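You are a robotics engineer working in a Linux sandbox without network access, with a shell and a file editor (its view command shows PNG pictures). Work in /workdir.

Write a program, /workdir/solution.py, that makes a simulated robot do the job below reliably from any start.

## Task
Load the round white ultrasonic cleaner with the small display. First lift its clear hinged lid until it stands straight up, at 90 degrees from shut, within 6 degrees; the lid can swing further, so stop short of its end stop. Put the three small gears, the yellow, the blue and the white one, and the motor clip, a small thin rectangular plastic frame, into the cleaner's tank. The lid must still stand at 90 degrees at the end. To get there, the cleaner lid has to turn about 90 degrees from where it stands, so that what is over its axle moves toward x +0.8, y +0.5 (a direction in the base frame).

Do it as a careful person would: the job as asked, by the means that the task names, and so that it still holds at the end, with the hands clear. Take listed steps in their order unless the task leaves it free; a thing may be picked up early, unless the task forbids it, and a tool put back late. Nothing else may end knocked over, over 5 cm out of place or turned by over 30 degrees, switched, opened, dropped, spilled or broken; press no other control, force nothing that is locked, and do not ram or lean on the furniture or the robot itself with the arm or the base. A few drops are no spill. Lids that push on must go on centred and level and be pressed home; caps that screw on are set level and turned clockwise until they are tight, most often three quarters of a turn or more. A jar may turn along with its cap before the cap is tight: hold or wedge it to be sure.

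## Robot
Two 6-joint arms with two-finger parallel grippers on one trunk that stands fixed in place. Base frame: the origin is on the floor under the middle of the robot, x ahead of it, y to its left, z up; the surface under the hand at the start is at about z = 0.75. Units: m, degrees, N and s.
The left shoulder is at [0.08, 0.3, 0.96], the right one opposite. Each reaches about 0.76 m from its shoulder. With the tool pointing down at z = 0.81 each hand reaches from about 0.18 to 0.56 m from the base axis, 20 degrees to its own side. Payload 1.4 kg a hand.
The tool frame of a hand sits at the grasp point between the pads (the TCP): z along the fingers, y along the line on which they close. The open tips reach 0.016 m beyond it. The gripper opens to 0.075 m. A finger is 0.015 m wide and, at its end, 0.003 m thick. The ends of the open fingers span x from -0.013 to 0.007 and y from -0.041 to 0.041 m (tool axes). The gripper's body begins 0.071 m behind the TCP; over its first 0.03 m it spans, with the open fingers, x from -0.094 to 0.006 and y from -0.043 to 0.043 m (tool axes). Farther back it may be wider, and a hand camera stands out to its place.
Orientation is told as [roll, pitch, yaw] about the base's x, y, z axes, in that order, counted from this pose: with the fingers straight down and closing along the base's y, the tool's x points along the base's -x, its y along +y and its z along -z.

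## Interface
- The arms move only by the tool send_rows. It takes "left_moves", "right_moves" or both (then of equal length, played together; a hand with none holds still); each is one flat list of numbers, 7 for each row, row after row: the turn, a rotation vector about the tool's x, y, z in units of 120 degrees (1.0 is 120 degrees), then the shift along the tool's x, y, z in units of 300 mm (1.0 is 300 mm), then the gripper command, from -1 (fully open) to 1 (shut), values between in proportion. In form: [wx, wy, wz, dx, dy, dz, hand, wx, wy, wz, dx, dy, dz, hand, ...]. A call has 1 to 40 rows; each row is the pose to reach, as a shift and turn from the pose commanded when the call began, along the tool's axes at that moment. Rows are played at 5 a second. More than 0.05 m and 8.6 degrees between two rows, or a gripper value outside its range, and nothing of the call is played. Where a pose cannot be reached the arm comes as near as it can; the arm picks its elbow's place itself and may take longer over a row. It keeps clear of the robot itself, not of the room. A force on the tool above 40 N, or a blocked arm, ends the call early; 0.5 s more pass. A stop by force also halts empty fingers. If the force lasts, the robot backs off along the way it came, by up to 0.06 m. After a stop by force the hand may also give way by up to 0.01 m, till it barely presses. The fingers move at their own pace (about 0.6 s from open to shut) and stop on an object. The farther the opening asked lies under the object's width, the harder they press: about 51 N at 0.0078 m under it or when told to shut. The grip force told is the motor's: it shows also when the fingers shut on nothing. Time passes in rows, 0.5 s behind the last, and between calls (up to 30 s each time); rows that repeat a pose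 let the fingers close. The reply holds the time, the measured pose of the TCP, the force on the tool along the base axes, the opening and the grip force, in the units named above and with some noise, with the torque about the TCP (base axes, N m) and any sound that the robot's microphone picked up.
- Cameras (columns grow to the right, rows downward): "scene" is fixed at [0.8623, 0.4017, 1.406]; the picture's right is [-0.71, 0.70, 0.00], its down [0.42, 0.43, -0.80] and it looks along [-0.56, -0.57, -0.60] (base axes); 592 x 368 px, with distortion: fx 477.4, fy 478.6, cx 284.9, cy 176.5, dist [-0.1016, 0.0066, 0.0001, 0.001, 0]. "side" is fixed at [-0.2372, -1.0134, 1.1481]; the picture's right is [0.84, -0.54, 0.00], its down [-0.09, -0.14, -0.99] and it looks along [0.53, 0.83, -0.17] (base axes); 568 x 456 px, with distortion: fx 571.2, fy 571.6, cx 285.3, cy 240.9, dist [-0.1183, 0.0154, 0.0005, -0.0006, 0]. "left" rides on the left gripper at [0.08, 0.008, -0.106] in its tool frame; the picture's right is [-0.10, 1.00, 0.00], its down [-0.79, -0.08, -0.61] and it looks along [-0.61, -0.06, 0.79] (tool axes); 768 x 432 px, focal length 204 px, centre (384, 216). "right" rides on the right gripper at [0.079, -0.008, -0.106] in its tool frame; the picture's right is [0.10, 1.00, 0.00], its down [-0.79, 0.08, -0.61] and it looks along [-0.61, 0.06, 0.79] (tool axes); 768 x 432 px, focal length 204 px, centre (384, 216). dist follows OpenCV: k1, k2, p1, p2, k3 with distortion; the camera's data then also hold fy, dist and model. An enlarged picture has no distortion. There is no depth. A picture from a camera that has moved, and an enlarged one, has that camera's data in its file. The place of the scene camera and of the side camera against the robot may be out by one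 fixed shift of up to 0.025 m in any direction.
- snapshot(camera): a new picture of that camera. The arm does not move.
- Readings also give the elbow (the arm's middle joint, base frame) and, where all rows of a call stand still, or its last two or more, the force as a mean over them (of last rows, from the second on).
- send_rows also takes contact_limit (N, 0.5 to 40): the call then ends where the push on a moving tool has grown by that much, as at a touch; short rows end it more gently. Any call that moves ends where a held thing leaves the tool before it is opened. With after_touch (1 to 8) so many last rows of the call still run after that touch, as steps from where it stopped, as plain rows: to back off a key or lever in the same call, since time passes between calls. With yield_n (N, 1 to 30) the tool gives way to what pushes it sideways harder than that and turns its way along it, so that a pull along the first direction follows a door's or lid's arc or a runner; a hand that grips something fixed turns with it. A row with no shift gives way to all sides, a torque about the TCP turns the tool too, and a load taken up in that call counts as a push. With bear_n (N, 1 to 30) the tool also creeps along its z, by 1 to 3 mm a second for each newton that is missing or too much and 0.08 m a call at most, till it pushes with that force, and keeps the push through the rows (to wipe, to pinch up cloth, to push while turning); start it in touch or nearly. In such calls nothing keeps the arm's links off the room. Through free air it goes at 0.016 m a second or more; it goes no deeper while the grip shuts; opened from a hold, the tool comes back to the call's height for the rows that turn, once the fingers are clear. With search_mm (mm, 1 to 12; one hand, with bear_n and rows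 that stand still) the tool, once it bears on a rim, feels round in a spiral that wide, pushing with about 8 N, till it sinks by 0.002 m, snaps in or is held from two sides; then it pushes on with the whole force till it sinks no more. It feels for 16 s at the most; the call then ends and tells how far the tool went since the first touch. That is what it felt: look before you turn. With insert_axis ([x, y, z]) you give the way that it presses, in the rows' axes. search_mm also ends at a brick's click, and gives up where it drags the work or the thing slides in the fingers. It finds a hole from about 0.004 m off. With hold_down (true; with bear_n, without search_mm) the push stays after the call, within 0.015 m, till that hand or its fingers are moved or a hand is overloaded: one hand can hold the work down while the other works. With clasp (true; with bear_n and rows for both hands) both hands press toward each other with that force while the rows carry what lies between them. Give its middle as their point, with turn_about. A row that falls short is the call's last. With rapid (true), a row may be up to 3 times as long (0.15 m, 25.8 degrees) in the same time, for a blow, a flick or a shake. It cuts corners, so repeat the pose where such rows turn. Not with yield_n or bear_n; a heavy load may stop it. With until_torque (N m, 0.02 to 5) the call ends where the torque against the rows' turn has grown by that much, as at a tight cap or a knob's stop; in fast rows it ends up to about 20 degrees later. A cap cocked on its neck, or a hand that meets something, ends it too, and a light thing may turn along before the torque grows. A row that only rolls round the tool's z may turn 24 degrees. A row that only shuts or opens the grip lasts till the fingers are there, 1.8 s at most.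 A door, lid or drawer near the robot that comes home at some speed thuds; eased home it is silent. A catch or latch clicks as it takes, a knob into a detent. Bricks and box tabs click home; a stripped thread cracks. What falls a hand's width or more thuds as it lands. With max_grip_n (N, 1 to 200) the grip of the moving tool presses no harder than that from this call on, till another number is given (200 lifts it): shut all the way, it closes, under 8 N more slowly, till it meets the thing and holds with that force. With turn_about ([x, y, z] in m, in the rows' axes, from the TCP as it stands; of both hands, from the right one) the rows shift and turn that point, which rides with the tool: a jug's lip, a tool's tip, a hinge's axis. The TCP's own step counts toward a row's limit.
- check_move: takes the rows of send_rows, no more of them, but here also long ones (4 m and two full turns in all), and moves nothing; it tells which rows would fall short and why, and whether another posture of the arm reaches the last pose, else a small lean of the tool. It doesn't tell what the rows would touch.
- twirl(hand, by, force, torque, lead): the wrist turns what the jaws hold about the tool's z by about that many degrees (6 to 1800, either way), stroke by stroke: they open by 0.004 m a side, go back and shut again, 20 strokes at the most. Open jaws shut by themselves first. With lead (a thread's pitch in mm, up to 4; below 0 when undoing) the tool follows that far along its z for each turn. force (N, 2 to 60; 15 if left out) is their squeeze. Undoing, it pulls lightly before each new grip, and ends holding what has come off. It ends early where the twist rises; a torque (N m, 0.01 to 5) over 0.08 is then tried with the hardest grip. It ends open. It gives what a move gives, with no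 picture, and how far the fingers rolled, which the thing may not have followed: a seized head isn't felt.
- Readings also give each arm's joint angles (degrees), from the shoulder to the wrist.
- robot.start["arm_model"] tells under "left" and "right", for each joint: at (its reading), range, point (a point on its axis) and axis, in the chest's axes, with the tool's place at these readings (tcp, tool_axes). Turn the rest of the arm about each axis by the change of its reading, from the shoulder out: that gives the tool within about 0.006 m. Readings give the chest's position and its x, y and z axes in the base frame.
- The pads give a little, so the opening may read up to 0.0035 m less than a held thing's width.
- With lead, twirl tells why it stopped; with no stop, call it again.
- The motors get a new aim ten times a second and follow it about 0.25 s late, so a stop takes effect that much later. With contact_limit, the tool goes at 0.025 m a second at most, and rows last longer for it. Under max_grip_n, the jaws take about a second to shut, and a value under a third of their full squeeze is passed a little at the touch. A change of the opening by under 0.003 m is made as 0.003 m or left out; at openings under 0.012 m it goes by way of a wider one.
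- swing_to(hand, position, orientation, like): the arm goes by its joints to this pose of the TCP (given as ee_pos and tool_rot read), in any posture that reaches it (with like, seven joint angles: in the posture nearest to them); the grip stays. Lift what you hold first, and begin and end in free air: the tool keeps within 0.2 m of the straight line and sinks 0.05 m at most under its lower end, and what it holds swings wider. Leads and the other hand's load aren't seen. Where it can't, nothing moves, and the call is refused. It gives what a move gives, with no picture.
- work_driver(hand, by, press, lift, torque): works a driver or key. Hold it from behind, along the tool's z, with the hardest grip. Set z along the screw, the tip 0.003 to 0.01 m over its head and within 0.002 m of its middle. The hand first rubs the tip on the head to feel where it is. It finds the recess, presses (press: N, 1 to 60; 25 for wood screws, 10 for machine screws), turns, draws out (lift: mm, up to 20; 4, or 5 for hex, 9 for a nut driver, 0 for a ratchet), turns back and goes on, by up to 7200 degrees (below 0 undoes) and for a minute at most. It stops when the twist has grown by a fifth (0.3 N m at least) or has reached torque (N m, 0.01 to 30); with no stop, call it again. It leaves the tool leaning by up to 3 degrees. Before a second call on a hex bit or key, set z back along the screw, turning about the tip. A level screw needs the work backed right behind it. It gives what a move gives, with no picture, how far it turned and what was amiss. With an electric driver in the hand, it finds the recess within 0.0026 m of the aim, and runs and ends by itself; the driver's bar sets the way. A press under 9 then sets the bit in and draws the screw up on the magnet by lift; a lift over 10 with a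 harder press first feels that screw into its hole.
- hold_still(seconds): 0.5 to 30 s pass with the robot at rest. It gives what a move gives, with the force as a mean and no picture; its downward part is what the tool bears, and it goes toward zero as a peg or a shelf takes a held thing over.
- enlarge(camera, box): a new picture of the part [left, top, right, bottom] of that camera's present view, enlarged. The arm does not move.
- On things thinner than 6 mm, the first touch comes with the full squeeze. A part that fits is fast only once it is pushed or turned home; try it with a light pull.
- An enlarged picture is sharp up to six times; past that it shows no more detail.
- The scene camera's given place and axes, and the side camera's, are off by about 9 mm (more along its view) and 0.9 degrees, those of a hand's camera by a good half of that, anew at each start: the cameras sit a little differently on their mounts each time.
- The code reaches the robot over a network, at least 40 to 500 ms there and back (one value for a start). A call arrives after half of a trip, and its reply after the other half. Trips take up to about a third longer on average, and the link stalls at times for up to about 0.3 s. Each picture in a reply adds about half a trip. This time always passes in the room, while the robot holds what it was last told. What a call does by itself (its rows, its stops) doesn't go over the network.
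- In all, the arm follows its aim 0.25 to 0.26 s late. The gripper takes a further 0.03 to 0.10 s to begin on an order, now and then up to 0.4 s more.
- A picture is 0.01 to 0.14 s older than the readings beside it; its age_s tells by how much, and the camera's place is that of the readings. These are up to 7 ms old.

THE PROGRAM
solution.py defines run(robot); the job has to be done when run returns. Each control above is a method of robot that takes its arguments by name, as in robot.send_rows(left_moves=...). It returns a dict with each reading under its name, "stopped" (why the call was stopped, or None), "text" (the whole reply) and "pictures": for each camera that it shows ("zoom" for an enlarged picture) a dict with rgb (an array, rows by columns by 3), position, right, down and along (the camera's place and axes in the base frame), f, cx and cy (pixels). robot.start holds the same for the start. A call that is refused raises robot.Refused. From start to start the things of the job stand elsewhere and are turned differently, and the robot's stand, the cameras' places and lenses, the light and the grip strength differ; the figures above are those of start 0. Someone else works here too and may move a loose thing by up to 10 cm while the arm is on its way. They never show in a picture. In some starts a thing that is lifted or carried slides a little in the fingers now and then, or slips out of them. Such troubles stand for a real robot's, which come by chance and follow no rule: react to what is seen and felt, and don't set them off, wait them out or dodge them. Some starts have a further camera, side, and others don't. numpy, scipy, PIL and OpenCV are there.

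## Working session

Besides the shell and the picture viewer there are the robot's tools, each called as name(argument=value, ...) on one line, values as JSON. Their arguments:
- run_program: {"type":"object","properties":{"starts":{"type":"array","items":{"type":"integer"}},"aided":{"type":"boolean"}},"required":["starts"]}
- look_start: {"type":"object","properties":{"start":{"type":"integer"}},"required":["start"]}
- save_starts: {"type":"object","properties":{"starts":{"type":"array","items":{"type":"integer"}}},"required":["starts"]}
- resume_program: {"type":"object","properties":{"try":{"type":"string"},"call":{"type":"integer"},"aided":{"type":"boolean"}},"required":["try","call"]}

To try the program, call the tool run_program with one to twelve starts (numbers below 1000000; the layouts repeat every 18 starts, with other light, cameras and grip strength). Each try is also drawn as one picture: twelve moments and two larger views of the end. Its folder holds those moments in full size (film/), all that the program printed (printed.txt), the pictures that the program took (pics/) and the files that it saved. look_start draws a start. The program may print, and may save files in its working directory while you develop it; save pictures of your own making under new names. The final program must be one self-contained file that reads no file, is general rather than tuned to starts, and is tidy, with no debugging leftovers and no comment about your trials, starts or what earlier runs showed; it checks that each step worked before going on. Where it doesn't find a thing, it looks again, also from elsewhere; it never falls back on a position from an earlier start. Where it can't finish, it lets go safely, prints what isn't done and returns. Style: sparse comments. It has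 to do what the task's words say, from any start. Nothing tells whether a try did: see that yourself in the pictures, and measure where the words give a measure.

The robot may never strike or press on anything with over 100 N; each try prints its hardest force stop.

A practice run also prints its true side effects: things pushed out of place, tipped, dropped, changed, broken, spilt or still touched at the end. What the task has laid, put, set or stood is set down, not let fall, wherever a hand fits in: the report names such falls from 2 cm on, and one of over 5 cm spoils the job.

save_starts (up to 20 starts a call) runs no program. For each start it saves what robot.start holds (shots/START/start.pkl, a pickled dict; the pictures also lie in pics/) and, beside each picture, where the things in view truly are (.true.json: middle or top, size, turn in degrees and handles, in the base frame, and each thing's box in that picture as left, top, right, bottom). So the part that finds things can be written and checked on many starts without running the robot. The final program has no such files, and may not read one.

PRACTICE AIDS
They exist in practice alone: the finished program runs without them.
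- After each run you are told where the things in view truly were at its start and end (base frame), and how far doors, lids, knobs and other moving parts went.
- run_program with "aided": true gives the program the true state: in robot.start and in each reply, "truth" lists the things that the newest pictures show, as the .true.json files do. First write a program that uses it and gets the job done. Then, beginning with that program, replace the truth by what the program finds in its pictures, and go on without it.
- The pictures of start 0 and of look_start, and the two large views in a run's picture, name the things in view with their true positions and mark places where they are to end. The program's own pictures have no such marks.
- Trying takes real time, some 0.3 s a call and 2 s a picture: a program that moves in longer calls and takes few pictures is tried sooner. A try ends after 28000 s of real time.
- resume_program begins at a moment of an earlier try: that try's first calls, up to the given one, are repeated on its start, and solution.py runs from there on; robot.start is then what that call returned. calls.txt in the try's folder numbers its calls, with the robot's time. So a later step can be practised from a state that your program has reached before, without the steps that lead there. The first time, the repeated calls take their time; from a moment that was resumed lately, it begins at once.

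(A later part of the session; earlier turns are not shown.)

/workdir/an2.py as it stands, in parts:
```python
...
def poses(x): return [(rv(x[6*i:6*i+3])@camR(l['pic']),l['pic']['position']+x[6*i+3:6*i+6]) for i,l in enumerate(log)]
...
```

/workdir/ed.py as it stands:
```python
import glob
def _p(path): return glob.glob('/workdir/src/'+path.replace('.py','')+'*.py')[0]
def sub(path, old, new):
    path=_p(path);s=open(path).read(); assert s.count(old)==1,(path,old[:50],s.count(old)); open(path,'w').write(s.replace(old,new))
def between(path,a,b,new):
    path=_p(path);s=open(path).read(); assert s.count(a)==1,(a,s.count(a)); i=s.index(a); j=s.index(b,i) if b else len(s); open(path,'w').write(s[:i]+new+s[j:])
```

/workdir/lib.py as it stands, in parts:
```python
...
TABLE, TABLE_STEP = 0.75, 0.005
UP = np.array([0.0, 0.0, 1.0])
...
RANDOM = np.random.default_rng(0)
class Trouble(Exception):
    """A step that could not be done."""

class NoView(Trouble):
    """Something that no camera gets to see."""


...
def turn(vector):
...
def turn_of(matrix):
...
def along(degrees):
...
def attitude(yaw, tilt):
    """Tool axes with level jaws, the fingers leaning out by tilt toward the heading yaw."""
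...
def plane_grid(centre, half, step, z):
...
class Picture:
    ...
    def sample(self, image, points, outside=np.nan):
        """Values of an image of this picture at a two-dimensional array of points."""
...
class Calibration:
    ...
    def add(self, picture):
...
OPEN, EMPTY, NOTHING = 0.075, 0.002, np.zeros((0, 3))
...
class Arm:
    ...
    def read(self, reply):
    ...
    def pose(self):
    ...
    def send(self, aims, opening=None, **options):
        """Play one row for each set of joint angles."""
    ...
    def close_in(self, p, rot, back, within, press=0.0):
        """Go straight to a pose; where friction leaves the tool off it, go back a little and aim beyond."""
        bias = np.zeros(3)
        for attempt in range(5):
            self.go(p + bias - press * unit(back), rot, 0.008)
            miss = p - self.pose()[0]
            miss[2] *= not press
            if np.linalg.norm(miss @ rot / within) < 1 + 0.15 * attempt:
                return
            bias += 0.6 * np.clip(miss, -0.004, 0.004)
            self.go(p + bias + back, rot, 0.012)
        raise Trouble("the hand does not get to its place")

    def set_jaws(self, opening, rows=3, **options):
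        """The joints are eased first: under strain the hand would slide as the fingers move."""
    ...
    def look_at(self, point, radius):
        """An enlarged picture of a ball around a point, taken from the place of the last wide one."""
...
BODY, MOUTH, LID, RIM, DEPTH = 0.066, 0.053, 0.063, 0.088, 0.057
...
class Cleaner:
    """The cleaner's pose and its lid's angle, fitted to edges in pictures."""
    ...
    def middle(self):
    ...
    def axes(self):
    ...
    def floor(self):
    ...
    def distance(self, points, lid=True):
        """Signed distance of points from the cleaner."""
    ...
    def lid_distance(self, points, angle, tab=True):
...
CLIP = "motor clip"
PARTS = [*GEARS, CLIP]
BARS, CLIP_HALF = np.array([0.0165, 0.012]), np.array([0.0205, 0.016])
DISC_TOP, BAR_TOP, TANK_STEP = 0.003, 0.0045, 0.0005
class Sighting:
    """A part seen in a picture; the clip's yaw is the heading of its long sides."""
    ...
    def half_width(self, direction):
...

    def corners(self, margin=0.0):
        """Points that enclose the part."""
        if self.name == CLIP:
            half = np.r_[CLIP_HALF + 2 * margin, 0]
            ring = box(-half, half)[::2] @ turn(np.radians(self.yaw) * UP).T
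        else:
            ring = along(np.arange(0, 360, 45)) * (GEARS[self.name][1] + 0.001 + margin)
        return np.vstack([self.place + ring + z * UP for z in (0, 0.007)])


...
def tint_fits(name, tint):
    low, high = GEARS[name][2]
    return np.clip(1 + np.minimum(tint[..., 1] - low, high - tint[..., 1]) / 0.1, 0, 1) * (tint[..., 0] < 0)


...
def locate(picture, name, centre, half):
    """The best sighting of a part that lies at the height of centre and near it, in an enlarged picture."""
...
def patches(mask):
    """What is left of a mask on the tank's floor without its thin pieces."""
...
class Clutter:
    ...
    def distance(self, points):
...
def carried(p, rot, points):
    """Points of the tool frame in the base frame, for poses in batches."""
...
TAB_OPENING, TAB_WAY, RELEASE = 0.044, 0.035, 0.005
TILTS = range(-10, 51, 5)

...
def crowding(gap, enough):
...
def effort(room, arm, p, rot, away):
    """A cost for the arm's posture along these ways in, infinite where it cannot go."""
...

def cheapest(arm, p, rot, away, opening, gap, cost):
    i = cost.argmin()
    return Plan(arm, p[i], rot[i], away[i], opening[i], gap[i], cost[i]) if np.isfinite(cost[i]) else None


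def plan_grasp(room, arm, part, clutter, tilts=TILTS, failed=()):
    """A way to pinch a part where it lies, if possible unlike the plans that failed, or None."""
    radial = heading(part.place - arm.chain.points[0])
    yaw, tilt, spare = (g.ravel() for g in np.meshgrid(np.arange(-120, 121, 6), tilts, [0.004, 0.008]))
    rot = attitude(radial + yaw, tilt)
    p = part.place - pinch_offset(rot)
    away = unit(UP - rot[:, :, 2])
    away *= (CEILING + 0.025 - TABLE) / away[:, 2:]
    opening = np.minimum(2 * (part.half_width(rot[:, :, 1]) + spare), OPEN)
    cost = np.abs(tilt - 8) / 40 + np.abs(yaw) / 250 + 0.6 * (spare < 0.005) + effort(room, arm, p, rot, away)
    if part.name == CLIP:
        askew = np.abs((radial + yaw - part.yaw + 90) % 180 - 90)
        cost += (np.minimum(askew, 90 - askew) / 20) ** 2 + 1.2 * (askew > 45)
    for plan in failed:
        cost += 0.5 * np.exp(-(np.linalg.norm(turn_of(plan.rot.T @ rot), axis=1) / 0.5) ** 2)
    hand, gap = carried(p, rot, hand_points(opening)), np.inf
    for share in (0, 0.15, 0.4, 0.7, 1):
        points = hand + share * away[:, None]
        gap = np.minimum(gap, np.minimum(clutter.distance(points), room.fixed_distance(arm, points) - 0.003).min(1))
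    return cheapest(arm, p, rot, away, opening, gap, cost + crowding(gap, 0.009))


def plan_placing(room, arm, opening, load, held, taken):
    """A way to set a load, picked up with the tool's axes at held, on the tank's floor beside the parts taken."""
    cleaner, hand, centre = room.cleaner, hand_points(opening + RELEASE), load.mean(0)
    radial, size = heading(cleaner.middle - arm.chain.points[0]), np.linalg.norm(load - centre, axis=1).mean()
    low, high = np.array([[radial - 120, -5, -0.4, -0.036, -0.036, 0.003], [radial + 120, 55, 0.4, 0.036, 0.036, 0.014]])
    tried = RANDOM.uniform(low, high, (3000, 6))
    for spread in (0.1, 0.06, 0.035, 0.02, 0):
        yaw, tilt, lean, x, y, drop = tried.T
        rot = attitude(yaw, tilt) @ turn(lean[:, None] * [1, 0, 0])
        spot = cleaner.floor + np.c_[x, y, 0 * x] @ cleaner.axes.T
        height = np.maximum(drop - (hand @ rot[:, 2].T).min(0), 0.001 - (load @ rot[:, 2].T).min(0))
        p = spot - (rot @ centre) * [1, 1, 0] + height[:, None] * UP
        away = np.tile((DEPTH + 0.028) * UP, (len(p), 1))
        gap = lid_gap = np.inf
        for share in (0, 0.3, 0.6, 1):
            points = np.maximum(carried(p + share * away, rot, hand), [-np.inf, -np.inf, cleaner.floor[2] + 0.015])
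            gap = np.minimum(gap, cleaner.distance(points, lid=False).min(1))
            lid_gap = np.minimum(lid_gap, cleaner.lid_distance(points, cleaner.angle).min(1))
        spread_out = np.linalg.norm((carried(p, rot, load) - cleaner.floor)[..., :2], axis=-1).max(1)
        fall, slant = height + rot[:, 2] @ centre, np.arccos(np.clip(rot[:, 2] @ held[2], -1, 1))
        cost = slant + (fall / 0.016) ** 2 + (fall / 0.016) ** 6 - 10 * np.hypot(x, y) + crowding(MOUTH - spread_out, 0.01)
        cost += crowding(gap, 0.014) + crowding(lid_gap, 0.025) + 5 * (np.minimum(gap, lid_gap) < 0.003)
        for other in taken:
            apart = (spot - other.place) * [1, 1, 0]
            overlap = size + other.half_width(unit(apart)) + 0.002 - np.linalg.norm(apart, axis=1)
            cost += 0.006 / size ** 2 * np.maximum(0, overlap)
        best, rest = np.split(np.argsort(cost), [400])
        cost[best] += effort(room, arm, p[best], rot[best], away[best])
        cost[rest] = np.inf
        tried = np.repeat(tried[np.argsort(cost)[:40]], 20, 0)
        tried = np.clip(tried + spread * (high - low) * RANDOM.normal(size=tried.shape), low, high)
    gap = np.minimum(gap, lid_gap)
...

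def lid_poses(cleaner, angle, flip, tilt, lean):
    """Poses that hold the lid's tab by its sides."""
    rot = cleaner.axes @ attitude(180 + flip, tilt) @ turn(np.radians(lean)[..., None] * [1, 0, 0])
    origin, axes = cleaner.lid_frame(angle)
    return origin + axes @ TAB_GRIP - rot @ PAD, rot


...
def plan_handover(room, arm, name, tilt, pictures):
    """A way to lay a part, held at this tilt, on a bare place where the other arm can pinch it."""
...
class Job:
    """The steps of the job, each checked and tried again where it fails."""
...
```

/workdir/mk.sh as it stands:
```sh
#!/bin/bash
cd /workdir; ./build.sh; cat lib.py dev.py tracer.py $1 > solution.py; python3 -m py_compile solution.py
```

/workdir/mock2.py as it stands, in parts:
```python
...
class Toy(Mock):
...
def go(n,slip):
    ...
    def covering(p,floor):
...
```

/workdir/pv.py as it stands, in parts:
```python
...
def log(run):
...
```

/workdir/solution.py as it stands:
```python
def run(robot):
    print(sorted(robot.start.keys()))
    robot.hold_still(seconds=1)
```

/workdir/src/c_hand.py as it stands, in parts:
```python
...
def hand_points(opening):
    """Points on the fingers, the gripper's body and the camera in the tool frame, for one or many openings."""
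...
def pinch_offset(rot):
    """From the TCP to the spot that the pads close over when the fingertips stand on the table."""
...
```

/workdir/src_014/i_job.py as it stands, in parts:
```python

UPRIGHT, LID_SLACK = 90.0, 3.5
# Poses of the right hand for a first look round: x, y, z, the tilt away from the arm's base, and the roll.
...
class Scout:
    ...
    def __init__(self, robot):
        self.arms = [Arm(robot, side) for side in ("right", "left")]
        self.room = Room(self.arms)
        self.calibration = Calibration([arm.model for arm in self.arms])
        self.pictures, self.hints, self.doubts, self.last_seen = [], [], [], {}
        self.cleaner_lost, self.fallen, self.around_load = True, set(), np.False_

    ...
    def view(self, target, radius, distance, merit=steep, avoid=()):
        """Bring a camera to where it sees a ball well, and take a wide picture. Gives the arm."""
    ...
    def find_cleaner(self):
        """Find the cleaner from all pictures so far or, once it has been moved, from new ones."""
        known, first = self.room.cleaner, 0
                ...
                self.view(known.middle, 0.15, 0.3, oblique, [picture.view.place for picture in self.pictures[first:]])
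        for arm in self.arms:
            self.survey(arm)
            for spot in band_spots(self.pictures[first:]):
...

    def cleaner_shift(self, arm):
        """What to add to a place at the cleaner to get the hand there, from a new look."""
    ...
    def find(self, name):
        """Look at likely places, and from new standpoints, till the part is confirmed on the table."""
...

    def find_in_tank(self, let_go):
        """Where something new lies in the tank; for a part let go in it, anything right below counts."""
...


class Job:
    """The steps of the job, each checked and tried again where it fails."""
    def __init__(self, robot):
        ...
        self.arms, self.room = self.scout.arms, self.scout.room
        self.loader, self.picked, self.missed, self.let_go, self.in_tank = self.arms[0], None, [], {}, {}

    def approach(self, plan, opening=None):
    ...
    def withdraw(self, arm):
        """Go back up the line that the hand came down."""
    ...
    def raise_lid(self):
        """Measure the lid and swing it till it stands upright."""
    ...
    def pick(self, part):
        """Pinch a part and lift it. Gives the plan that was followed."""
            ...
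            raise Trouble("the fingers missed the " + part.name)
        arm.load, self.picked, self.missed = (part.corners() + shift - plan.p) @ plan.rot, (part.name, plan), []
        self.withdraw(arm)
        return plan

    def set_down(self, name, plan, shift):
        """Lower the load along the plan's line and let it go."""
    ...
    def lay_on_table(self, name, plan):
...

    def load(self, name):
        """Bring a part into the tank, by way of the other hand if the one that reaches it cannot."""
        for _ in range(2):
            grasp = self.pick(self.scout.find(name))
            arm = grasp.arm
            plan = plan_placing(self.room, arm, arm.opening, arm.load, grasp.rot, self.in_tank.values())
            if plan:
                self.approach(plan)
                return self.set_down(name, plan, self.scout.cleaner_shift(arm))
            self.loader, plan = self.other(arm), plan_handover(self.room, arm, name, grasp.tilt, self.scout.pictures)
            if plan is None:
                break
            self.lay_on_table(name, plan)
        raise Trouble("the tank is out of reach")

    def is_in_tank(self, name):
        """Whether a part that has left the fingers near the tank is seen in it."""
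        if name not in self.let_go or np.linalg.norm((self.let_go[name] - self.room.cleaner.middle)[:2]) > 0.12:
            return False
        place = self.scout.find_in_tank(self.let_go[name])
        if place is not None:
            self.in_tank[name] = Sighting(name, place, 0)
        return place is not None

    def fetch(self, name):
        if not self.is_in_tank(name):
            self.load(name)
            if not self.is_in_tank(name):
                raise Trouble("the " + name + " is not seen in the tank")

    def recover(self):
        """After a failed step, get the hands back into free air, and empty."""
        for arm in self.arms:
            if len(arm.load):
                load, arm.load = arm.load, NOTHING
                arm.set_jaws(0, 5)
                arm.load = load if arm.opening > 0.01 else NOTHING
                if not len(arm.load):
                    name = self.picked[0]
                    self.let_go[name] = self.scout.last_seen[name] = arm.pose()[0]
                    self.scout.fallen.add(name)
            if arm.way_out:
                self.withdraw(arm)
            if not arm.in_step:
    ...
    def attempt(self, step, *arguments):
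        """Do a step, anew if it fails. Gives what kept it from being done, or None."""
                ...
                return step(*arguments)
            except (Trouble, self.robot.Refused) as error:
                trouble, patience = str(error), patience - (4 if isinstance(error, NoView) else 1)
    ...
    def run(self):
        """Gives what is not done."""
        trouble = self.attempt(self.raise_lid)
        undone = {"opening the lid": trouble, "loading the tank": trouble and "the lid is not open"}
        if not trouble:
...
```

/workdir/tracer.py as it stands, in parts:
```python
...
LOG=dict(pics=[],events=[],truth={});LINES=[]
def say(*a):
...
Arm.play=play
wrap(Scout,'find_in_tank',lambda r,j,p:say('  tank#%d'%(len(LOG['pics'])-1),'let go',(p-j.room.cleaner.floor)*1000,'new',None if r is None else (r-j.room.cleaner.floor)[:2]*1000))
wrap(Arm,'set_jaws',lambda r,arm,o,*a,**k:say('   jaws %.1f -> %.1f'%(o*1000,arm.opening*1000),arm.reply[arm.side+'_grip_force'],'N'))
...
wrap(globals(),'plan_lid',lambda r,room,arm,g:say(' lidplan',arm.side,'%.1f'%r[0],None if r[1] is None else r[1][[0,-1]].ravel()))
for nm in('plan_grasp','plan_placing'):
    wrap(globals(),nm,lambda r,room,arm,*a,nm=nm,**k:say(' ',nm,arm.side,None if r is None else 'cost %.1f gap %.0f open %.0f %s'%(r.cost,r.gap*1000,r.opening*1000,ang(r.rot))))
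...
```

View /workdir/v/a.png

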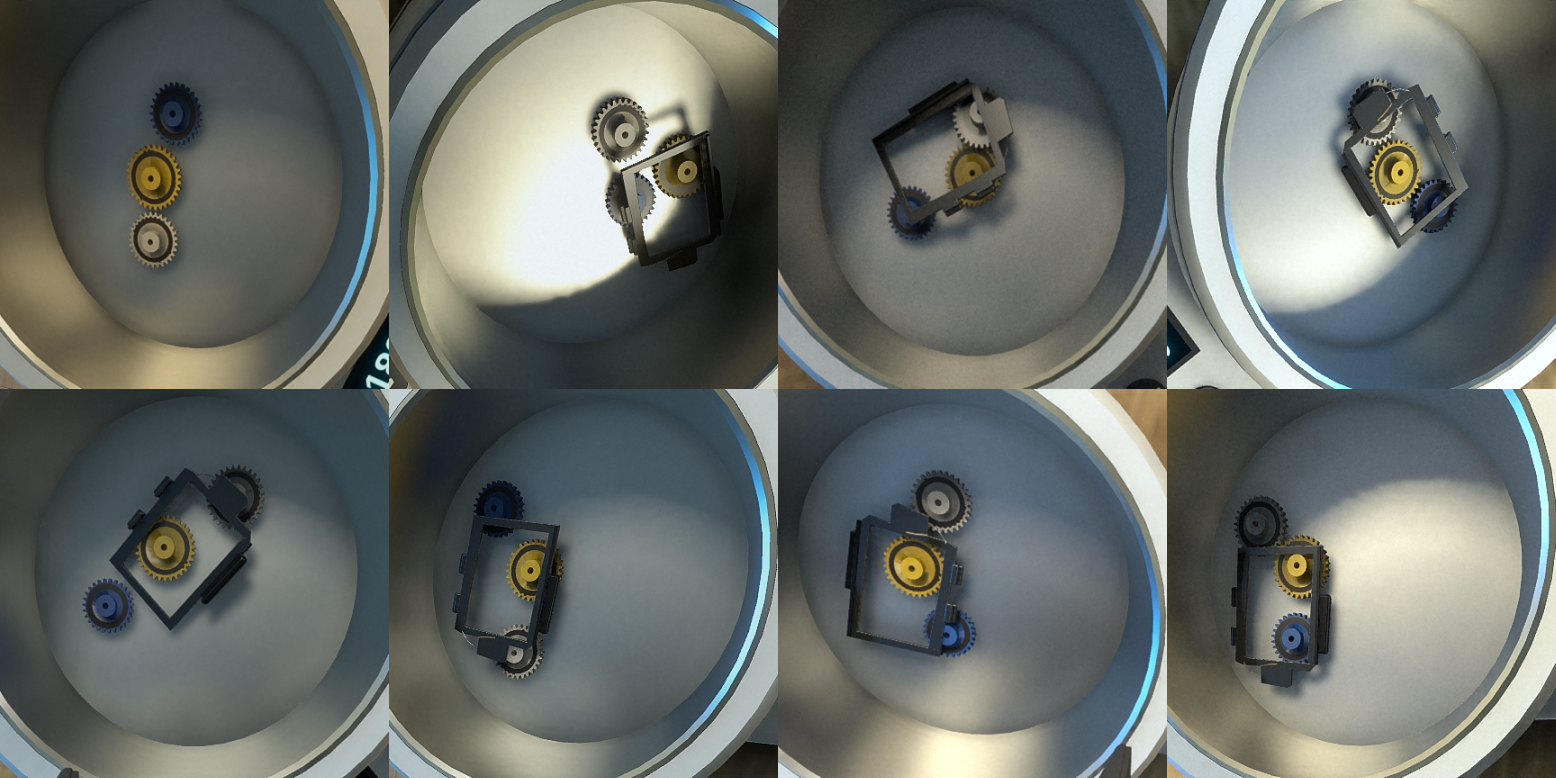

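```bash
cd /workdir && python3 - <<'E'
from ed import *
sub('f_parts','''    def corners(self, margin=0.0):''','''    def pinches(self, count):
        """Random spots for a narrow grip, the hand's headings there, and half the width to span."""
        if self.name != CLIP:
            return self.place, RANDOM.uniform(0, 360, count), self.half_width(UP)
        side = RANDOM.integers(4, size=count)
        out, aside = self.yaw + 90 * side, RANDOM.uniform(-0.007, 0.007, (count, 1))
        spots = self.place + BARS[side % 2, None] * along(out) + aside * along(out + 90)
        return spots, out + RANDOM.normal(RANDOM.choice([-90, 90], count), 10), 0.004

    def corners(self, margin=0.0):''')
sub('h_plans','''    for plan in failed:
        cost += 0.5 * np.exp(-(np.linalg.norm(turn_of(plan.rot.T @ rot), axis=1) / 0.5) ** 2)
''','')
sub('h_plans','''    return cheapest(arm, p, rot, away, opening, gap, cost + crowding(gap, 0.009))
''','''    return cheapest(arm, p, rot, away, opening, gap, cost + crowding(gap, 0.009) + likeness(rot, failed))


def tank_gaps(cleaner, p, rot, hand):
    """How far the hand stays from the tank's wall, and from the lid, on its way down to these poses."""
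    points = carried(p, rot, hand) + np.multiply.outer([0, 0.3, 0.6, 1], TANK_WAY)[:, None, None]
    points[..., 2] = np.maximum(points[..., 2], cleaner.floor[2] + 0.015)
    return cleaner.distance(points, lid=False).min((0, 2)), cleaner.lid_distance(points, cleaner.angle).min((0, 2))
''')
sub('h_plans','''def cheapest(''','''def likeness(rot, plans):
    """A cost for holding the tool as in plans that have failed."""
    return sum(0.6 * np.exp(-(np.linalg.norm(turn_of(plan.rot.T @ rot), axis=1) / 0.5) ** 2) for plan in plans)


def cheapest(''')
sub('h_plans','''TILTS = range(-10, 51, 5)''','''TANK_WAY, TILTS = (DEPTH + 0.028) * UP, range(-10, 51, 5)''')
sub('h_plans','def plan_placing(room, arm, opening, load, held, taken):','def plan_placing(room, arm, opening, load, held, taken, failed=()):')
between('h_plans','''        away = np.tile((DEPTH + 0.028) * UP, (len(p), 1))''','''        spread_out =''','''        away, (gap, lid_gap) = TANK_WAY + 0 * p, tank_gaps(cleaner, p, rot, hand)
''')
sub('h_plans',''' + 5 * (np.minimum(gap, lid_gap) < 0.003)
''',''' + 5 * (np.minimum(gap, lid_gap) < 0.003)
        cost += likeness(rot, failed)
''')
sub('h_plans','''def lid_poses(''','''def plan_reseating(room, arm, part, others, failed):
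    """A way to pinch a part that lies in the tank, or None."""
    spot, yaw, half = part.pinches(4000)
    tilt, lean, drop, spare = RANDOM.uniform([-5, -0.25, 0, 0.002], [55, 0.25, 0.004, 0.005], (len(yaw), 4)).T
    rot, opening = attitude(yaw, tilt) @ turn(lean[:, None] * [1, 0, 0]), 2 * (half + spare)
    height = drop + opening / 2 * np.abs(rot[:, 2, 1])
    p = spot - pinch_offset(rot) + height[:, None] * UP
    away, (gap, lid_gap) = TANK_WAY + 0 * p, tank_gaps(room.cleaner, p, rot, hand_points(opening))
    cost = (height / 0.004) ** 2 + tilt / 60 + crowding(spare, 0.006) + likeness(rot, failed)
    cost += crowding(gap + 0.002, 0.007) + crowding(lid_gap, 0.02)
    for other in others:
        for side in (-1, 1):
            apart = np.linalg.norm(spot + side * opening[:, None] / 2 * rot[:, :, 1] - other.place, axis=1)
            cost += apart < 0.012
    best, rest = np.split(np.argsort(cost), [1200])
    cost[best] += effort(room, arm, p[best], rot[best], away[best])
    cost[rest] = np.inf
    return cheapest(arm, p, rot, away, opening, gap, np.where((gap > -0.004) & (lid_gap > 0.003), cost, np.inf))


def lid_poses(''')

between('i_job','    def find_in_tank(self, let_go):','class Job:','''    def find_in_tank(self, name, let_go):
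        """The part, if something new lies in the tank; for a part let go in it, anything right below counts."""
        cleaner, eyes = self.room.cleaner, []
        inside = np.linalg.norm((let_go - cleaner.middle)[:2]) < MOUTH and let_go[2] < cleaner.middle[2] + 0.04
        taken = np.any([mask for other, mask in self.around_load.items() if other != name], 0)
        for _ in range(2):
            picture = self.view(cleaner.floor, 0.05, 0.22, overhead, eyes).look_at(cleaner.floor, 0.055)
            eyes.append(picture.view.place)
            grid, covered = covering(picture, cleaner.floor)
            below = inside & (np.linalg.norm((grid - let_go)[..., :2], axis=-1) < 0.015)
            for new in (patches(covered & ~taken), patches(covered & below)):
                if new.sum() * TANK_STEP ** 2 > 50e-6:
                    self.around_load[name] = ndimage.binary_dilation(patches(covered), iterations=4)
                    spot = grid[new].mean(0) - DISC_TOP * UP
                    part = locate(picture, name, spot, 0.015)
                    return part if part.score > 0.3 else Sighting(name, spot, 0, part.yaw)
        return None


''')
sub('i_job','True, set(), np.False_','True, set(), {}')
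sub('i_job','UPRIGHT, LID_SLACK = 90.0, 3.5','UPRIGHT, LID_SLACK = 90.0, 3.0')
sub('i_job','''        self.loader, self.picked, self.missed, self.let_go, self.in_tank = self.arms[0], None, [], {}, {}
''','''        self.loader, self.picked, self.missed, self.blocked = self.arms[0], None, [], []
        self.let_go, self.in_tank, self.dropped = {}, {}, set()
''')
between('i_job','    def load(self, name):','    def recover(self):','''    def load(self, name):
        """Bring a part into the tank, by way of the other hand if the one that reaches it cannot."""
        for _ in range(2):
            grasp = self.pick(self.scout.find(name))
            arm = grasp.arm
            plan = plan_placing(self.room, arm, arm.opening, arm.load, grasp.rot, self.beside(name), self.blocked)
            if plan:
                self.approach(plan)
                shift = self.scout.cleaner_shift(arm)
                self.blocked.append(plan)
                return self.set_down(name, plan, shift)
            self.loader, plan = self.other(arm), plan_handover(self.room, arm, name, grasp.tilt, self.scout.pictures)
            if plan is None:
                break
            self.lay_on_table(name, plan)
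        raise Trouble("the tank is out of reach")

    def reseat(self, part):
        """Take hold of a part that has slipped into the tank, lift it a little and set it down."""
        plans = [plan_reseating(self.room, arm, part, self.beside(part.name), self.blocked) for arm in self.arms]
        plan = min(filter(None, plans), key=lambda plan: plan.cost + (plan.arm.view is None), default=None)
        if plan is None:
            raise Hopeless("it has slipped into the tank, out of the fingers' reach")
        arm = plan.arm
        self.approach(plan, plan.opening)
        plan.p += self.scout.cleaner_shift(arm)
        self.blocked.append(plan)
        arm.go(plan.p + 0.3 * plan.away, plan.rot, 0.015)
        arm.close_in(plan.p, plan.rot, 0.2 * plan.away, [0.0025, 0.003, 0.002], press=0.004)
        arm.set_jaws(0, 7, max_grip_n=12)
        low = arm.pose()[0]
        if arm.opening > EMPTY:
            arm.go(low + 0.012 * UP, plan.rot, 0.008)
            arm.go(low + 0.002 * UP, plan.rot, 0.008)
        if arm.opening < EMPTY:
            raise Trouble("it has slipped into the tank, and the fingers get no hold on it there")
        self.dropped.discard(part.name)
        self.let_go[part.name] = part.place
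        self.withdraw(arm)

    def beside(self, name):
        return [part for other, part in self.in_tank.items() if other != name]

    def is_in_tank(self, name):
        """Whether a part that has left the fingers near the tank is seen in it."""
        near = name in self.let_go and np.linalg.norm((self.let_go[name] - self.room.cleaner.middle)[:2]) < 0.12
        if part := near and self.scout.find_in_tank(name, self.let_go[name]):
            self.in_tank[name] = part
        return bool(part)

    def fetch(self, name):
        if self.blocked:
            self.raise_lid()
        if not self.is_in_tank(name):
            self.load(name)
        elif name in self.dropped:
            self.reseat(self.in_tank[name])
        self.blocked = []
        if not self.is_in_tank(name):
            raise Trouble("the " + name + " is not seen in the tank")

''')
sub('i_job','''                    self.scout.fallen.add(name)
''','''                    self.scout.fallen.add(name)
                    self.dropped.add(name)
''')
sub('i_job','''(part.name, plan), []
''','''(part.name, plan), []
        self.dropped.discard(part.name)
''')
sub('a_geom','''class NoView(Trouble):
    """Something that no camera gets to see."""''','''class Hopeless(Trouble):
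    """A step that another try is unlikely to help with."""''')
import re
p='/workdir/src/i_job.py';s=open(p).read().replace('NoView','Hopeless');open(p,'w').write(s)
sub('i_job','except (Trouble, self.robot.Refused) as error:','except (Trouble, ValueError, self.robot.Refused) as error:')
between('i_job','''        trouble = self.attempt(self.raise_lid)
''','''        for arm in self.arms:
            with suppress''','''        undone = {"opening the lid": self.attempt(self.raise_lid)}
        if undone["opening the lid"]:
            undone["loading the tank"] = "the lid is not open"
        else:
            for name in 2 * PARTS:
                if undone.get("loading the " + name, True):
                    undone["loading the " + name] = self.attempt(self.fetch, name)
            undone["keeping the lid upright"] = self.attempt(self.raise_lid)
''')
sub('d_arm','''            if np.linalg.norm(miss @ rot / within) < 1 + 0.15 * attempt:
                return
''','''            if np.linalg.norm(miss @ rot / within) < 1 + 0.15 * attempt:
                return
            if attempt and np.linalg.norm(miss) > 0.012:
                break
''')
s=open('/workdir/tracer.py').read()
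s=s.replace("lambda r,j,p:say('  tank#%d'%(len(LOG['pics'])-1),'let go',(p-j.room.cleaner.floor)*1000,'new',None if r is None else (r-j.room.cleaner.floor)[:2]*1000)","lambda r,j,n,p:say('  tank#%d'%(len(LOG['pics'])-1),'let go',(p-j.room.cleaner.floor)*1000,'new',None if r is None else ((r.place-j.room.cleaner.floor)@j.room.cleaner.axes)[:2]*1000)")
s=s.replace("('plan_grasp','plan_placing')","('plan_grasp','plan_placing','plan_reseating')")
open('/workdir/tracer.py','w').write(s)
E
./build.sh; cat mock2.py | head -120
```

```text
"""Stand-in with stubbed vision and a toy gripper: catches plain errors in the job's logic."""
import sys,os
from mock import *
from an7 import things
NM={.018:'yellow gear',.015:'blue gear',.016:'white gear',.032:CLIP}
class Toy(Mock):
    def __init__(s,n,slip=0):
        super().__init__(n);T=things(n);s.slip=slip;s.cmd={}
        s.parts={NM[k[1]]:[np.r_[t['centre'][:2],TABLE],t['yaw']+90] for k,t in T.items() if k[0] in('spur gear','motor clip')}
        l=T['cleaner lid',0];piv=np.array(l['pivot']);u=unit((np.array(l['handles'][0])-piv)*[1,1,0])
        s.c=Cleaner(piv+.069*u,0.);s.c.pose[5]=np.radians(heading(u));s.held=None;s.n=0
    def swing_to(s,hand,position,orientation,like=None):
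        R=Rotation.from_euler('xyz',orientation,degrees=True).as_matrix()@DOWNWARD
        s.q[hand]=s.ch[hand].solve(np.array(position),R,s.q[hand])[0];s.cmd[hand]=s.q[hand];return s.state()
    def send_rows(s,**k):
        h='left' if 'left_moves' in k else 'right';real=s.q[h].copy();s.q[h]=s.cmd.get(h,real);s.trail=[];super().send_rows(**k);s.cmd[h]=s.q[h]
        for q in s.trail: real=np.clip(real,q-JOINT_LAG,q+JOINT_LAG)
        s.q[h]=real
        p,R=s.job.arms[h=='left'].model.frames(s.q[h])[:2];tip=p+R@[0,0,.012];stop=None
        if s.w[h]>.005 and s.held:
            if s.held!='lid':
                inside=np.linalg.norm((tip-s.c.middle)[:2])<.05;z=.781 if inside else TABLE
                print('mock: set',s.held,'inside',inside,'drop %.0f'%((tip[2]-z)*1000));s.parts[s.held][0]=np.r_[tip[:2],z]
            s.held=None
        if s.w[h]<.005:
            if not s.held:
                if np.linalg.norm(tip-(lambda o,A:o+A@TAB_GRIP)(*s.c.lid_frame(s.c.angle)))<.012:s.held='lid'
                for n,(at,_) in s.parts.items():
                    if np.linalg.norm(tip-at)<.012:s.held=n;s.n=0
            if s.held=='lid':
                l=(tip-s.c.middle)@s.c.axes-PIVOT;s.c.angle=np.degrees(np.arctan2(l[2],l[0]))
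            elif s.held:
                s.n+=1
                if s.slip and s.n==2:
                    s.slip-=1;s.parts[s.held][0]=np.r_[tip[:2]+.02,TABLE];print('mock: slip',s.held);s.held=None;stop='the held thing left the tool'
            s.w[h]={None:0,'lid':.025,CLIP:.031,'yellow gear':.0165}.get(s.held,.015)
        return dict(s.state(),stopped=stop)
    def enlarge(s,camera,box):
        r=super().enlarge(camera,box);r['pictures']['zoom']['rgb'][:]=[160,130,80];return r
def go(n,slip):
    toy=Toy(n,slip);G={'__name__':'sol'};src=open('solution.py').read();a=src.index('import pickle, types, time') if 'import pickle, types, time' in src else len(src)
    exec(compile(src[:a],'solution.py','exec'),G);S=G['Sighting']
    def sees(p,at):
        uv=p.project(at);return 0<uv[0]<768 and 0<uv[1]<432
    G['glimpses']=lambda p,c,h:[S(k,at.copy(),.9,y) for k,(at,y) in toy.parts.items() if k!=toy.held and sees(p,at) and at[2]<.76 and np.abs(at-c)[:2].max()<h]
    G['locate']=lambda p,k,c,h:S(k,toy.parts[k][0].copy(),1.,toy.parts[k][1]) if np.linalg.norm(toy.parts[k][0]-c)<h+.006 and k!=toy.held else S(k,c,.1)
    def covering(p,floor):
        g=plane_grid(floor,.05,.0005,floor[2]);return g,np.any([np.linalg.norm(g-at,axis=-1)<.009 for at,_ in toy.parts.values()],0)
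    G['covering']=covering
    G['band_spots']=lambda pics:[toy.c.middle-.012*UP];G['find_fingertips']=lambda p:[]
    C=G['Cleaner']
    def fit(c,*a,**k):c.pose=toy.c.pose.copy();return 50
    C.fit=fit;C.shift_seen=lambda c,p:np.zeros(3);C.lid_scores=lambda c,p,s:20*np.exp(-(LID_ANGLES-toy.c.angle)**2/9)
    oi=G['Job'].__init__
    def init(j,r):oi(j,r);toy.job=j
    G['Job'].__init__=init
    exec(compile('\n'*src[:a].count('\n')+src[a:],'solution.py','exec'),G);os.chdir('/tmp');G['run'](toy);os.chdir('/workdir');print(n,'lid',round(toy.c.angle,1))
if __name__=='__main__':
    for n in sys.argv[1:]: go(int(n.split(':')[0]),int((n+':0').split(':')[1]))
```

```bash
cd /workdir && cat > t34.py <<'E'
import sys
from pv import *
NM={.018:'yellow gear',.015:'blue gear',.016:'white gear',.032:CLIP}
for run in sys.argv[1:]:
    L=log(run);P=L['pics']
    for i,e in enumerate(P):
        if not e[0].startswith('look_at<find_in_tank'): continue
        pic=e[1];c=Cleaner((0,0),0);c.pose,c.angle=e[2]
        T=P[min(i+1,len(P)-1)][4];lid=T['cleaner lid',0];piv=np.array(lid['pivot']);true_mid=piv+.069*c.axes[:,0]
        out=[]
        for k,t in T.items():
            if k[1] not in NM: continue
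            s=locate(pic,NM[k[1]],c.floor,0.042)
            if np.linalg.norm((np.array(t['centre'])-true_mid)[:2])<.055 and t['centre'][2]<.81:
                at=c.floor+(np.array(t['centre'])-true_mid)*[1,1,0]
                tint=np.nanmean(pic.sample(pic.tint,plane_grid(at,.004,.001,at[2]+.003)),(0,1))
                out.append('%s %.2f d%.0f %s'%(NM[k[1]][:3],s.score,np.linalg.norm((s.place-at)[:2])*1000,'(%.2f %.2f)'%tuple(tint) if k[1]!=.032 else ''))
            else: out.append('[%s %.2f]'%(NM[k[1]][:3],s.score))
        print(run[-2:],i,' '.join(sorted(out,key=lambda s:s.strip('['))))
E
python3 t34.py 014_start36 014_start40 014_start42 014_start44 014_start46 014_start49 014_start51 014_start53
```

```text
36 22 [blu 0.14] [mot 0.28] [whi 0.14] yel 0.14 d8 (0.01 0.61)
36 29 blu 0.64 d3 (-0.45 -0.73) [mot 0.25] [whi 0.17] yel 0.15 d10 (-0.01 0.48)
36 36 blu 0.74 d3 (-0.45 -0.74) [mot 0.26] whi 0.69 d3 (-0.13 -0.26) yel 0.24 d5 (-0.01 0.48)
40 21 [blu 0.11] [mot 0.35] [whi 0.19] yel 0.60 d1 (-0.01 0.53)
40 28 blu 0.83 d1 (-0.45 -0.72) [mot 0.50] [whi 0.22] yel 0.37 d2 (-0.00 0.52)
40 35 blu 0.79 d1 (-0.42 -0.70) [mot 0.38] whi 0.80 d0 (-0.15 -0.27) yel 0.60 d1 (-0.01 0.47)
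40 42 blu 0.04 d14 (-0.16 -0.30) mot 0.79 d1  whi 0.62 d1 (-0.14 -0.26) yel 0.54 d1 (-0.05 0.19)
42 22 [blu 0.03] [mot 0.15] [whi 0.11] yel 0.36 d2 (-0.01 0.42)
42 29 blu 0.79 d2 (-0.38 -0.65) [mot 0.34] [whi 0.22] yel 0.49 d3 (-0.04 0.30)
42 36 blu 0.68 d3 (-0.42 -0.68) [mot 0.33] whi 0.64 d2 (-0.16 -0.29) yel 0.40 d2 (-0.01 0.45)
42 43 blu 0.52 d3 (-0.25 -0.45) mot 0.81 d10  whi 0.45 d2 (-0.16 -0.29) yel 0.36 d2 (-0.06 0.09)
44 22 [blu 0.02] [mot 0.17] [whi 0.13] yel 0.38 d1 (-0.01 0.46)
44 29 blu 0.67 d1 (-0.25 -0.52) [mot 0.28] [whi 0.38] yel 0.56 d1 (-0.02 0.34)
44 44 blu 0.83 d1 (-0.35 -0.63) [mot 0.27] whi 0.81 d1 (-0.13 -0.26) yel 0.55 d1 (-0.01 0.47)
44 51 blu 0.57 d1 (-0.29 -0.52) mot 0.87 d2  whi 0.61 d0 (-0.19 -0.31) yel 0.76 d2 (-0.02 0.38)
46 21 [blu 0.06] [mot 0.18] [whi 0.13] yel 0.70 d1 (-0.01 0.49)
46 28 blu 0.69 d1 (-0.39 -0.67) [mot 0.26] [whi 0.19] yel 0.44 d1 (-0.02 0.31)
46 41 blu 0.66 d2 (-0.45 -0.71) [mot 0.30] whi 0.51 d1 (-0.21 -0.33) yel 0.54 d1 (-0.01 0.42)
46 47 blu 0.55 d2 (-0.42 -0.69) [mot 0.29] whi 0.48 d1 (-0.20 -0.32) yel 0.43 d1 (-0.02 0.39)
46 49 blu 0.76 d3 (-0.50 -0.73) [mot 0.38] whi 0.57 d1 (-0.22 -0.36) yel 0.79 d2 (-0.01 0.43)
46 58 blu 0.75 d1 (-0.39 -0.67) mot 1.18 d3  whi 0.46 d0 (-0.32 -0.45) yel 0.55 d0 (-0.03 0.31)
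49 22 [blu 0.01] [mot 0.15] [whi 0.13] yel 0.50 d0 (0.00 0.49)
49 29 blu 0.73 d1 (-0.49 -0.79) [mot 0.30] [whi 0.21] yel 0.55 d1 (-0.01 0.33)
49 41 blu 0.72 d1 (-0.61 -0.86) [mot 0.35] whi 0.89 d1 (-0.13 -0.27) yel 0.78 d1 (-0.00 0.46)
49 56 blu 0.54 d1 (-0.55 -0.76) mot 0.84 d2  whi 0.46 d0 (-0.18 -0.32) yel 0.49 d1 (-0.07 0.27)
51 21 [blu 0.10] [mot 0.21] [whi 0.13] yel 0.15 d7 (0.01 0.61)
51 28 blu 0.76 d1 (-0.43 -0.69) [mot 0.41] [whi 0.22] yel 0.50 d1 (-0.00 0.44)
51 35 blu 0.53 d2 (-0.49 -0.72) [mot 0.32] whi 0.66 d1 (-0.18 -0.33) yel 0.20 d7 (0.02 0.72)
51 70 blu 0.41 d1 (-0.44 -0.65) mot 0.76 d5  whi 0.51 d1 (-0.18 -0.33) yel 0.20 d8 (0.01 0.62)
53 21 [blu 0.14] [mot 0.22] [whi 0.16] yel 0.17 d7 (0.01 0.64)
53 28 blu 0.77 d1 (-0.47 -0.73) [mot 0.37] [whi 0.26] yel 0.66 d1 (-0.01 0.47)
53 50 blu 0.83 d0 (-0.37 -0.66) [mot 0.36] whi 0.40 d1 (-0.28 -0.46) yel 0.68 d1 (-0.01 0.39)
53 57 blu 0.50 d1 (-0.41 -0.69) mot 0.70 d3  whi 0.49 d1 (-0.26 -0.44) yel 0.52 d0 (-0.04 0.27)
```

```bash
cd /workdir && python3 - <<'E'
from ed import *
between('i_job','    def find_in_tank(self, name, let_go):','class Job:','''    def find_in_tank(self, name, let_go):
        """The part, known by its looks, as something new on the tank's floor, or by lying where it was let go."""
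        cleaner, eyes = self.room.cleaner, []
        inside = np.linalg.norm((let_go - cleaner.middle)[:2]) < MOUTH and let_go[2] < cleaner.middle[2]
        taken = np.any([mask for other, mask in self.around_load.items() if other != name], 0)
        for _ in range(2):
            picture = self.view(cleaner.floor, 0.05, 0.22, overhead, eyes).look_at(cleaner.floor, 0.055)
            eyes.append(picture.view.place)
            grid, covered = covering(picture, cleaner.floor)
            below = inside & (np.linalg.norm((grid - let_go)[..., :2], axis=-1) < 0.015)
            part = locate(picture, name, cleaner.floor, 0.043)
            found = [part] * (part.score > (0.6 if name == CLIP else 0.45))
            for new in (patches(covered & ~taken), patches(covered & below)):
                if new.sum() * TANK_STEP ** 2 > 50e-6:
                    found.append(Sighting(name, grid[new].mean(0) - DISC_TOP * UP, 0, part.yaw))
            if found:
                self.around_load[name] = ndimage.binary_dilation(patches(covered), iterations=4)
                return found[0]
        return None


''')
sub('i_job','found = [part] * (part.score > (0.6 if name == CLIP else 0.45))','found = [part] if part.score > (0.6 if name == CLIP else 0.45) else []')
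sub('f_parts','* (tint[..., 0] < 0)','* (tint[..., 0] < 0.15 * np.maximum(tint[..., 1], 0))')
sub('f_parts','''    return np.clip(1 + np.minimum(tint[..., 1] - low, high - tint[..., 1]) / 0.1, 0, 1) * (tint[..., 0] < 0.15 * np.maximum(tint[..., 1], 0))''','''    red, green = np.moveaxis(tint, -1, 0)
    return np.clip(1 + np.minimum(green - low, high - green) / 0.1, 0, 1) * (red < 0.15 * np.maximum(green, 0))''')
E
cat > ex7.py <<'E'
# practice only: every part is let go above the tank once
_sd=Job.set_down;DONE=set()
def _set_down(self,name,plan,shift):
    if plan.p[2]>TABLE+0.025 and name not in DONE:
        DONE.add(name);arm=plan.arm;c=self.room.cleaner
        arm.send(np.tile(arm.aim,(5,1)),arm.opening+0.012)if 0 else None
        load,arm.load=arm.load,NOTHING
        arm.set_jaws(arm.opening+0.014,4);arm.load=load;self.blocked.pop()
        raise Trouble('practice drop')
    return _sd(self,name,plan,shift)
Job.set_down=_set_down
E
./mk.sh ex7.py; sed -i "s/G\['locate'\]=lambda p,k,c,h:S(k,toy.parts\[k\]\[0\].copy(),1.,toy.parts\[k\]\[1\]) if np.linalg.norm(toy.parts\[k\]\[0\]-c)<h+.006/G['locate']=lambda p,k,c,h:S(k,toy.parts[k][0].copy(),1.,toy.parts[k][1]) if np.linalg.norm(toy.parts[k][0]-c)<h+.006/" mock2.py; timeout 550 python3 mock2.py 0 | cut -c1-400; grep -v "^   " /tmp/trace.txt | cut -c1-150 | tail -50
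```

```text
mock: set yellow gear inside True drop 98
mock: set yellow gear inside True drop 5
mock: set blue gear inside True drop 99
mock: set blue gear inside True drop 7
mock: set white gear inside True drop 99
mock: set white gear inside True drop 11
mock: set motor clip inside True drop 98
mock: set yellow gear inside True drop 7
clock 378 cpu 125 pics 87 mb 1038 ['KIN right 89.9', 'LID 90.0 true -0.0', 'practice drop _set_down<load<fetch', 'practice drop _set_down<load<fetch', 'practice drop _set_down<load<fetch', 'practice drop _set_down<load<fetch', 'it has slipped into tank, and fingers ge', 'LID 90.0 true -0.0', 'it has slipped into tank, and fingers ge', 'LID 90.0 true -0.0', 'it has slipped into tank, and fingers ge
0 lid 89.9
  tank#51 let go [ 5.6 30.7  0. ] new [-21.9 -25.6]
  locate#53 motor clip 1.00 [ 301. -156.] off [-0.  0.] links 0 el 72 z750
  plan_grasp right cost 0.4 gap 32 open 48 y-47 t10 l-0
  locate#55 motor clip 1.00 [ 301. -156.] off [0. 0.] links 0 el 55 z750
  plan_placing right cost 4.4 gap 4 open 36 y113 t12 l-18
TROUBLE practice drop _set_down<load<fetch
  locate#58 motor clip 1.00 [517.2  27.3] off [18.3  0.5] links 0 el 78 z781
  tank#58 let go [ 15.1  -3.9 107. ] new [-15.7   9.4]
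  plan_reseating right cost 1.5 gap 4 open 17 y-36 t26 l9
  plan_reseating left cost 0.8 gap 8 open 17 y-56 t33 l1
TROUBLE it has slipped into tank, and fingers get no hold on it there reseat<fetch<attempt
LID 90.0 true -0.0
  locate#62 motor clip 1.00 [517.2  27.3] off [18.3  0.5] links 0 el 73 z781
  tank#62 let go [ 15.1  -3.9 107. ] new [-15.7   9.4]
  plan_reseating right cost 1.7 gap 3 open 16 y-35 t25 l12
  plan_reseating left cost 1.3 gap 5 open 17 y-58 t30 l6
TROUBLE it has slipped into tank, and fingers get no hold on it there reseat<fetch<attempt
  LAG 17 [ 0.1  2.4 -3.8  1.8  0.4  0.2] q [ 30.4  49.3  25.7  75.2  94.4 103.6] 
LID 90.0 true -0.0
  locate#66 motor clip 1.00 [517.2  27.3] off [18.3  0.5] links 0 el 78 z781
  tank#66 let go [ 15.1  -3.9 107. ] new [-15.7   9.4]
  plan_reseating right cost 2.7 gap 1 open 18 y-33 t33 l10
  plan_reseating left cost 1.8 gap 5 open 18 y-60 t19 l6
TROUBLE it has slipped into tank, and fingers get no hold on it there reseat<fetch<attempt
LID 90.0 true -0.0
  locate#70 motor clip 1.00 [517.2  27.3] off [18.3  0.5] links 0 el 78 z781
  tank#70 let go [ 15.1  -3.9 107. ] new [-15.7   9.4]
  plan_reseating right cost 2.5 gap 3 open 14 y124 t11 l-12
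  plan_reseating left cost 2.1 gap 3 open 16 y-29 t29 l10
TROUBLE it has slipped into tank, and fingers get no hold on it there reseat<fetch<attempt
LID 90.0 true -0.0
  locate#74 motor clip 1.00 [517.2  27.3] off [18.3  0.5] links 0 el 72 z781
  tank#74 let go [ 15.1  -3.9 107. ] new [-15.7   9.4]
  plan_reseating right cost 3.0 gap 0 open 16 y120 t12 l-13
  plan_reseating left cost 2.4 gap 4 open 16 y-53 t17 l5
TROUBLE it has slipped into tank, and fingers get no hold on it there reseat<fetch<attempt
LID 90.0 true -0.0
  locate#78 motor clip 1.00 [517.2  27.3] off [18.3  0.5] links 0 el 77 z781
  tank#78 let go [ 15.1  -3.9 107. ] new [-15.7   9.4]
  plan_reseating right cost 2.7 gap 3 open 17 y134 t11 l-12
  plan_reseating left cost 2.8 gap 8 open 17 y-71 t26 l8
TROUBLE it has slipped into tank, and fingers get no hold on it there reseat<fetch<attempt
LID 90.0 true -0.0
  locate#82 motor clip 1.00 [517.2  27.3] off [18.3  0.5] links 0 el 74 z781
  tank#82 let go [ 15.1  -3.9 107. ] new [-15.7   9.4]
  plan_reseating right cost 2.2 gap 1 open 18 y54 t41 l-1
  plan_reseating left cost 2.8 gap 6 open 15 y-71 t28 l7
  locate#85 motor clip 1.00 [517.2  27.3] off [18.3  0.5] links 0 el 82 z781
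  tank#85 let go [18.3  0.5  0. ] new [-15.7   9.4]
LID 90.0 true -0.0
```

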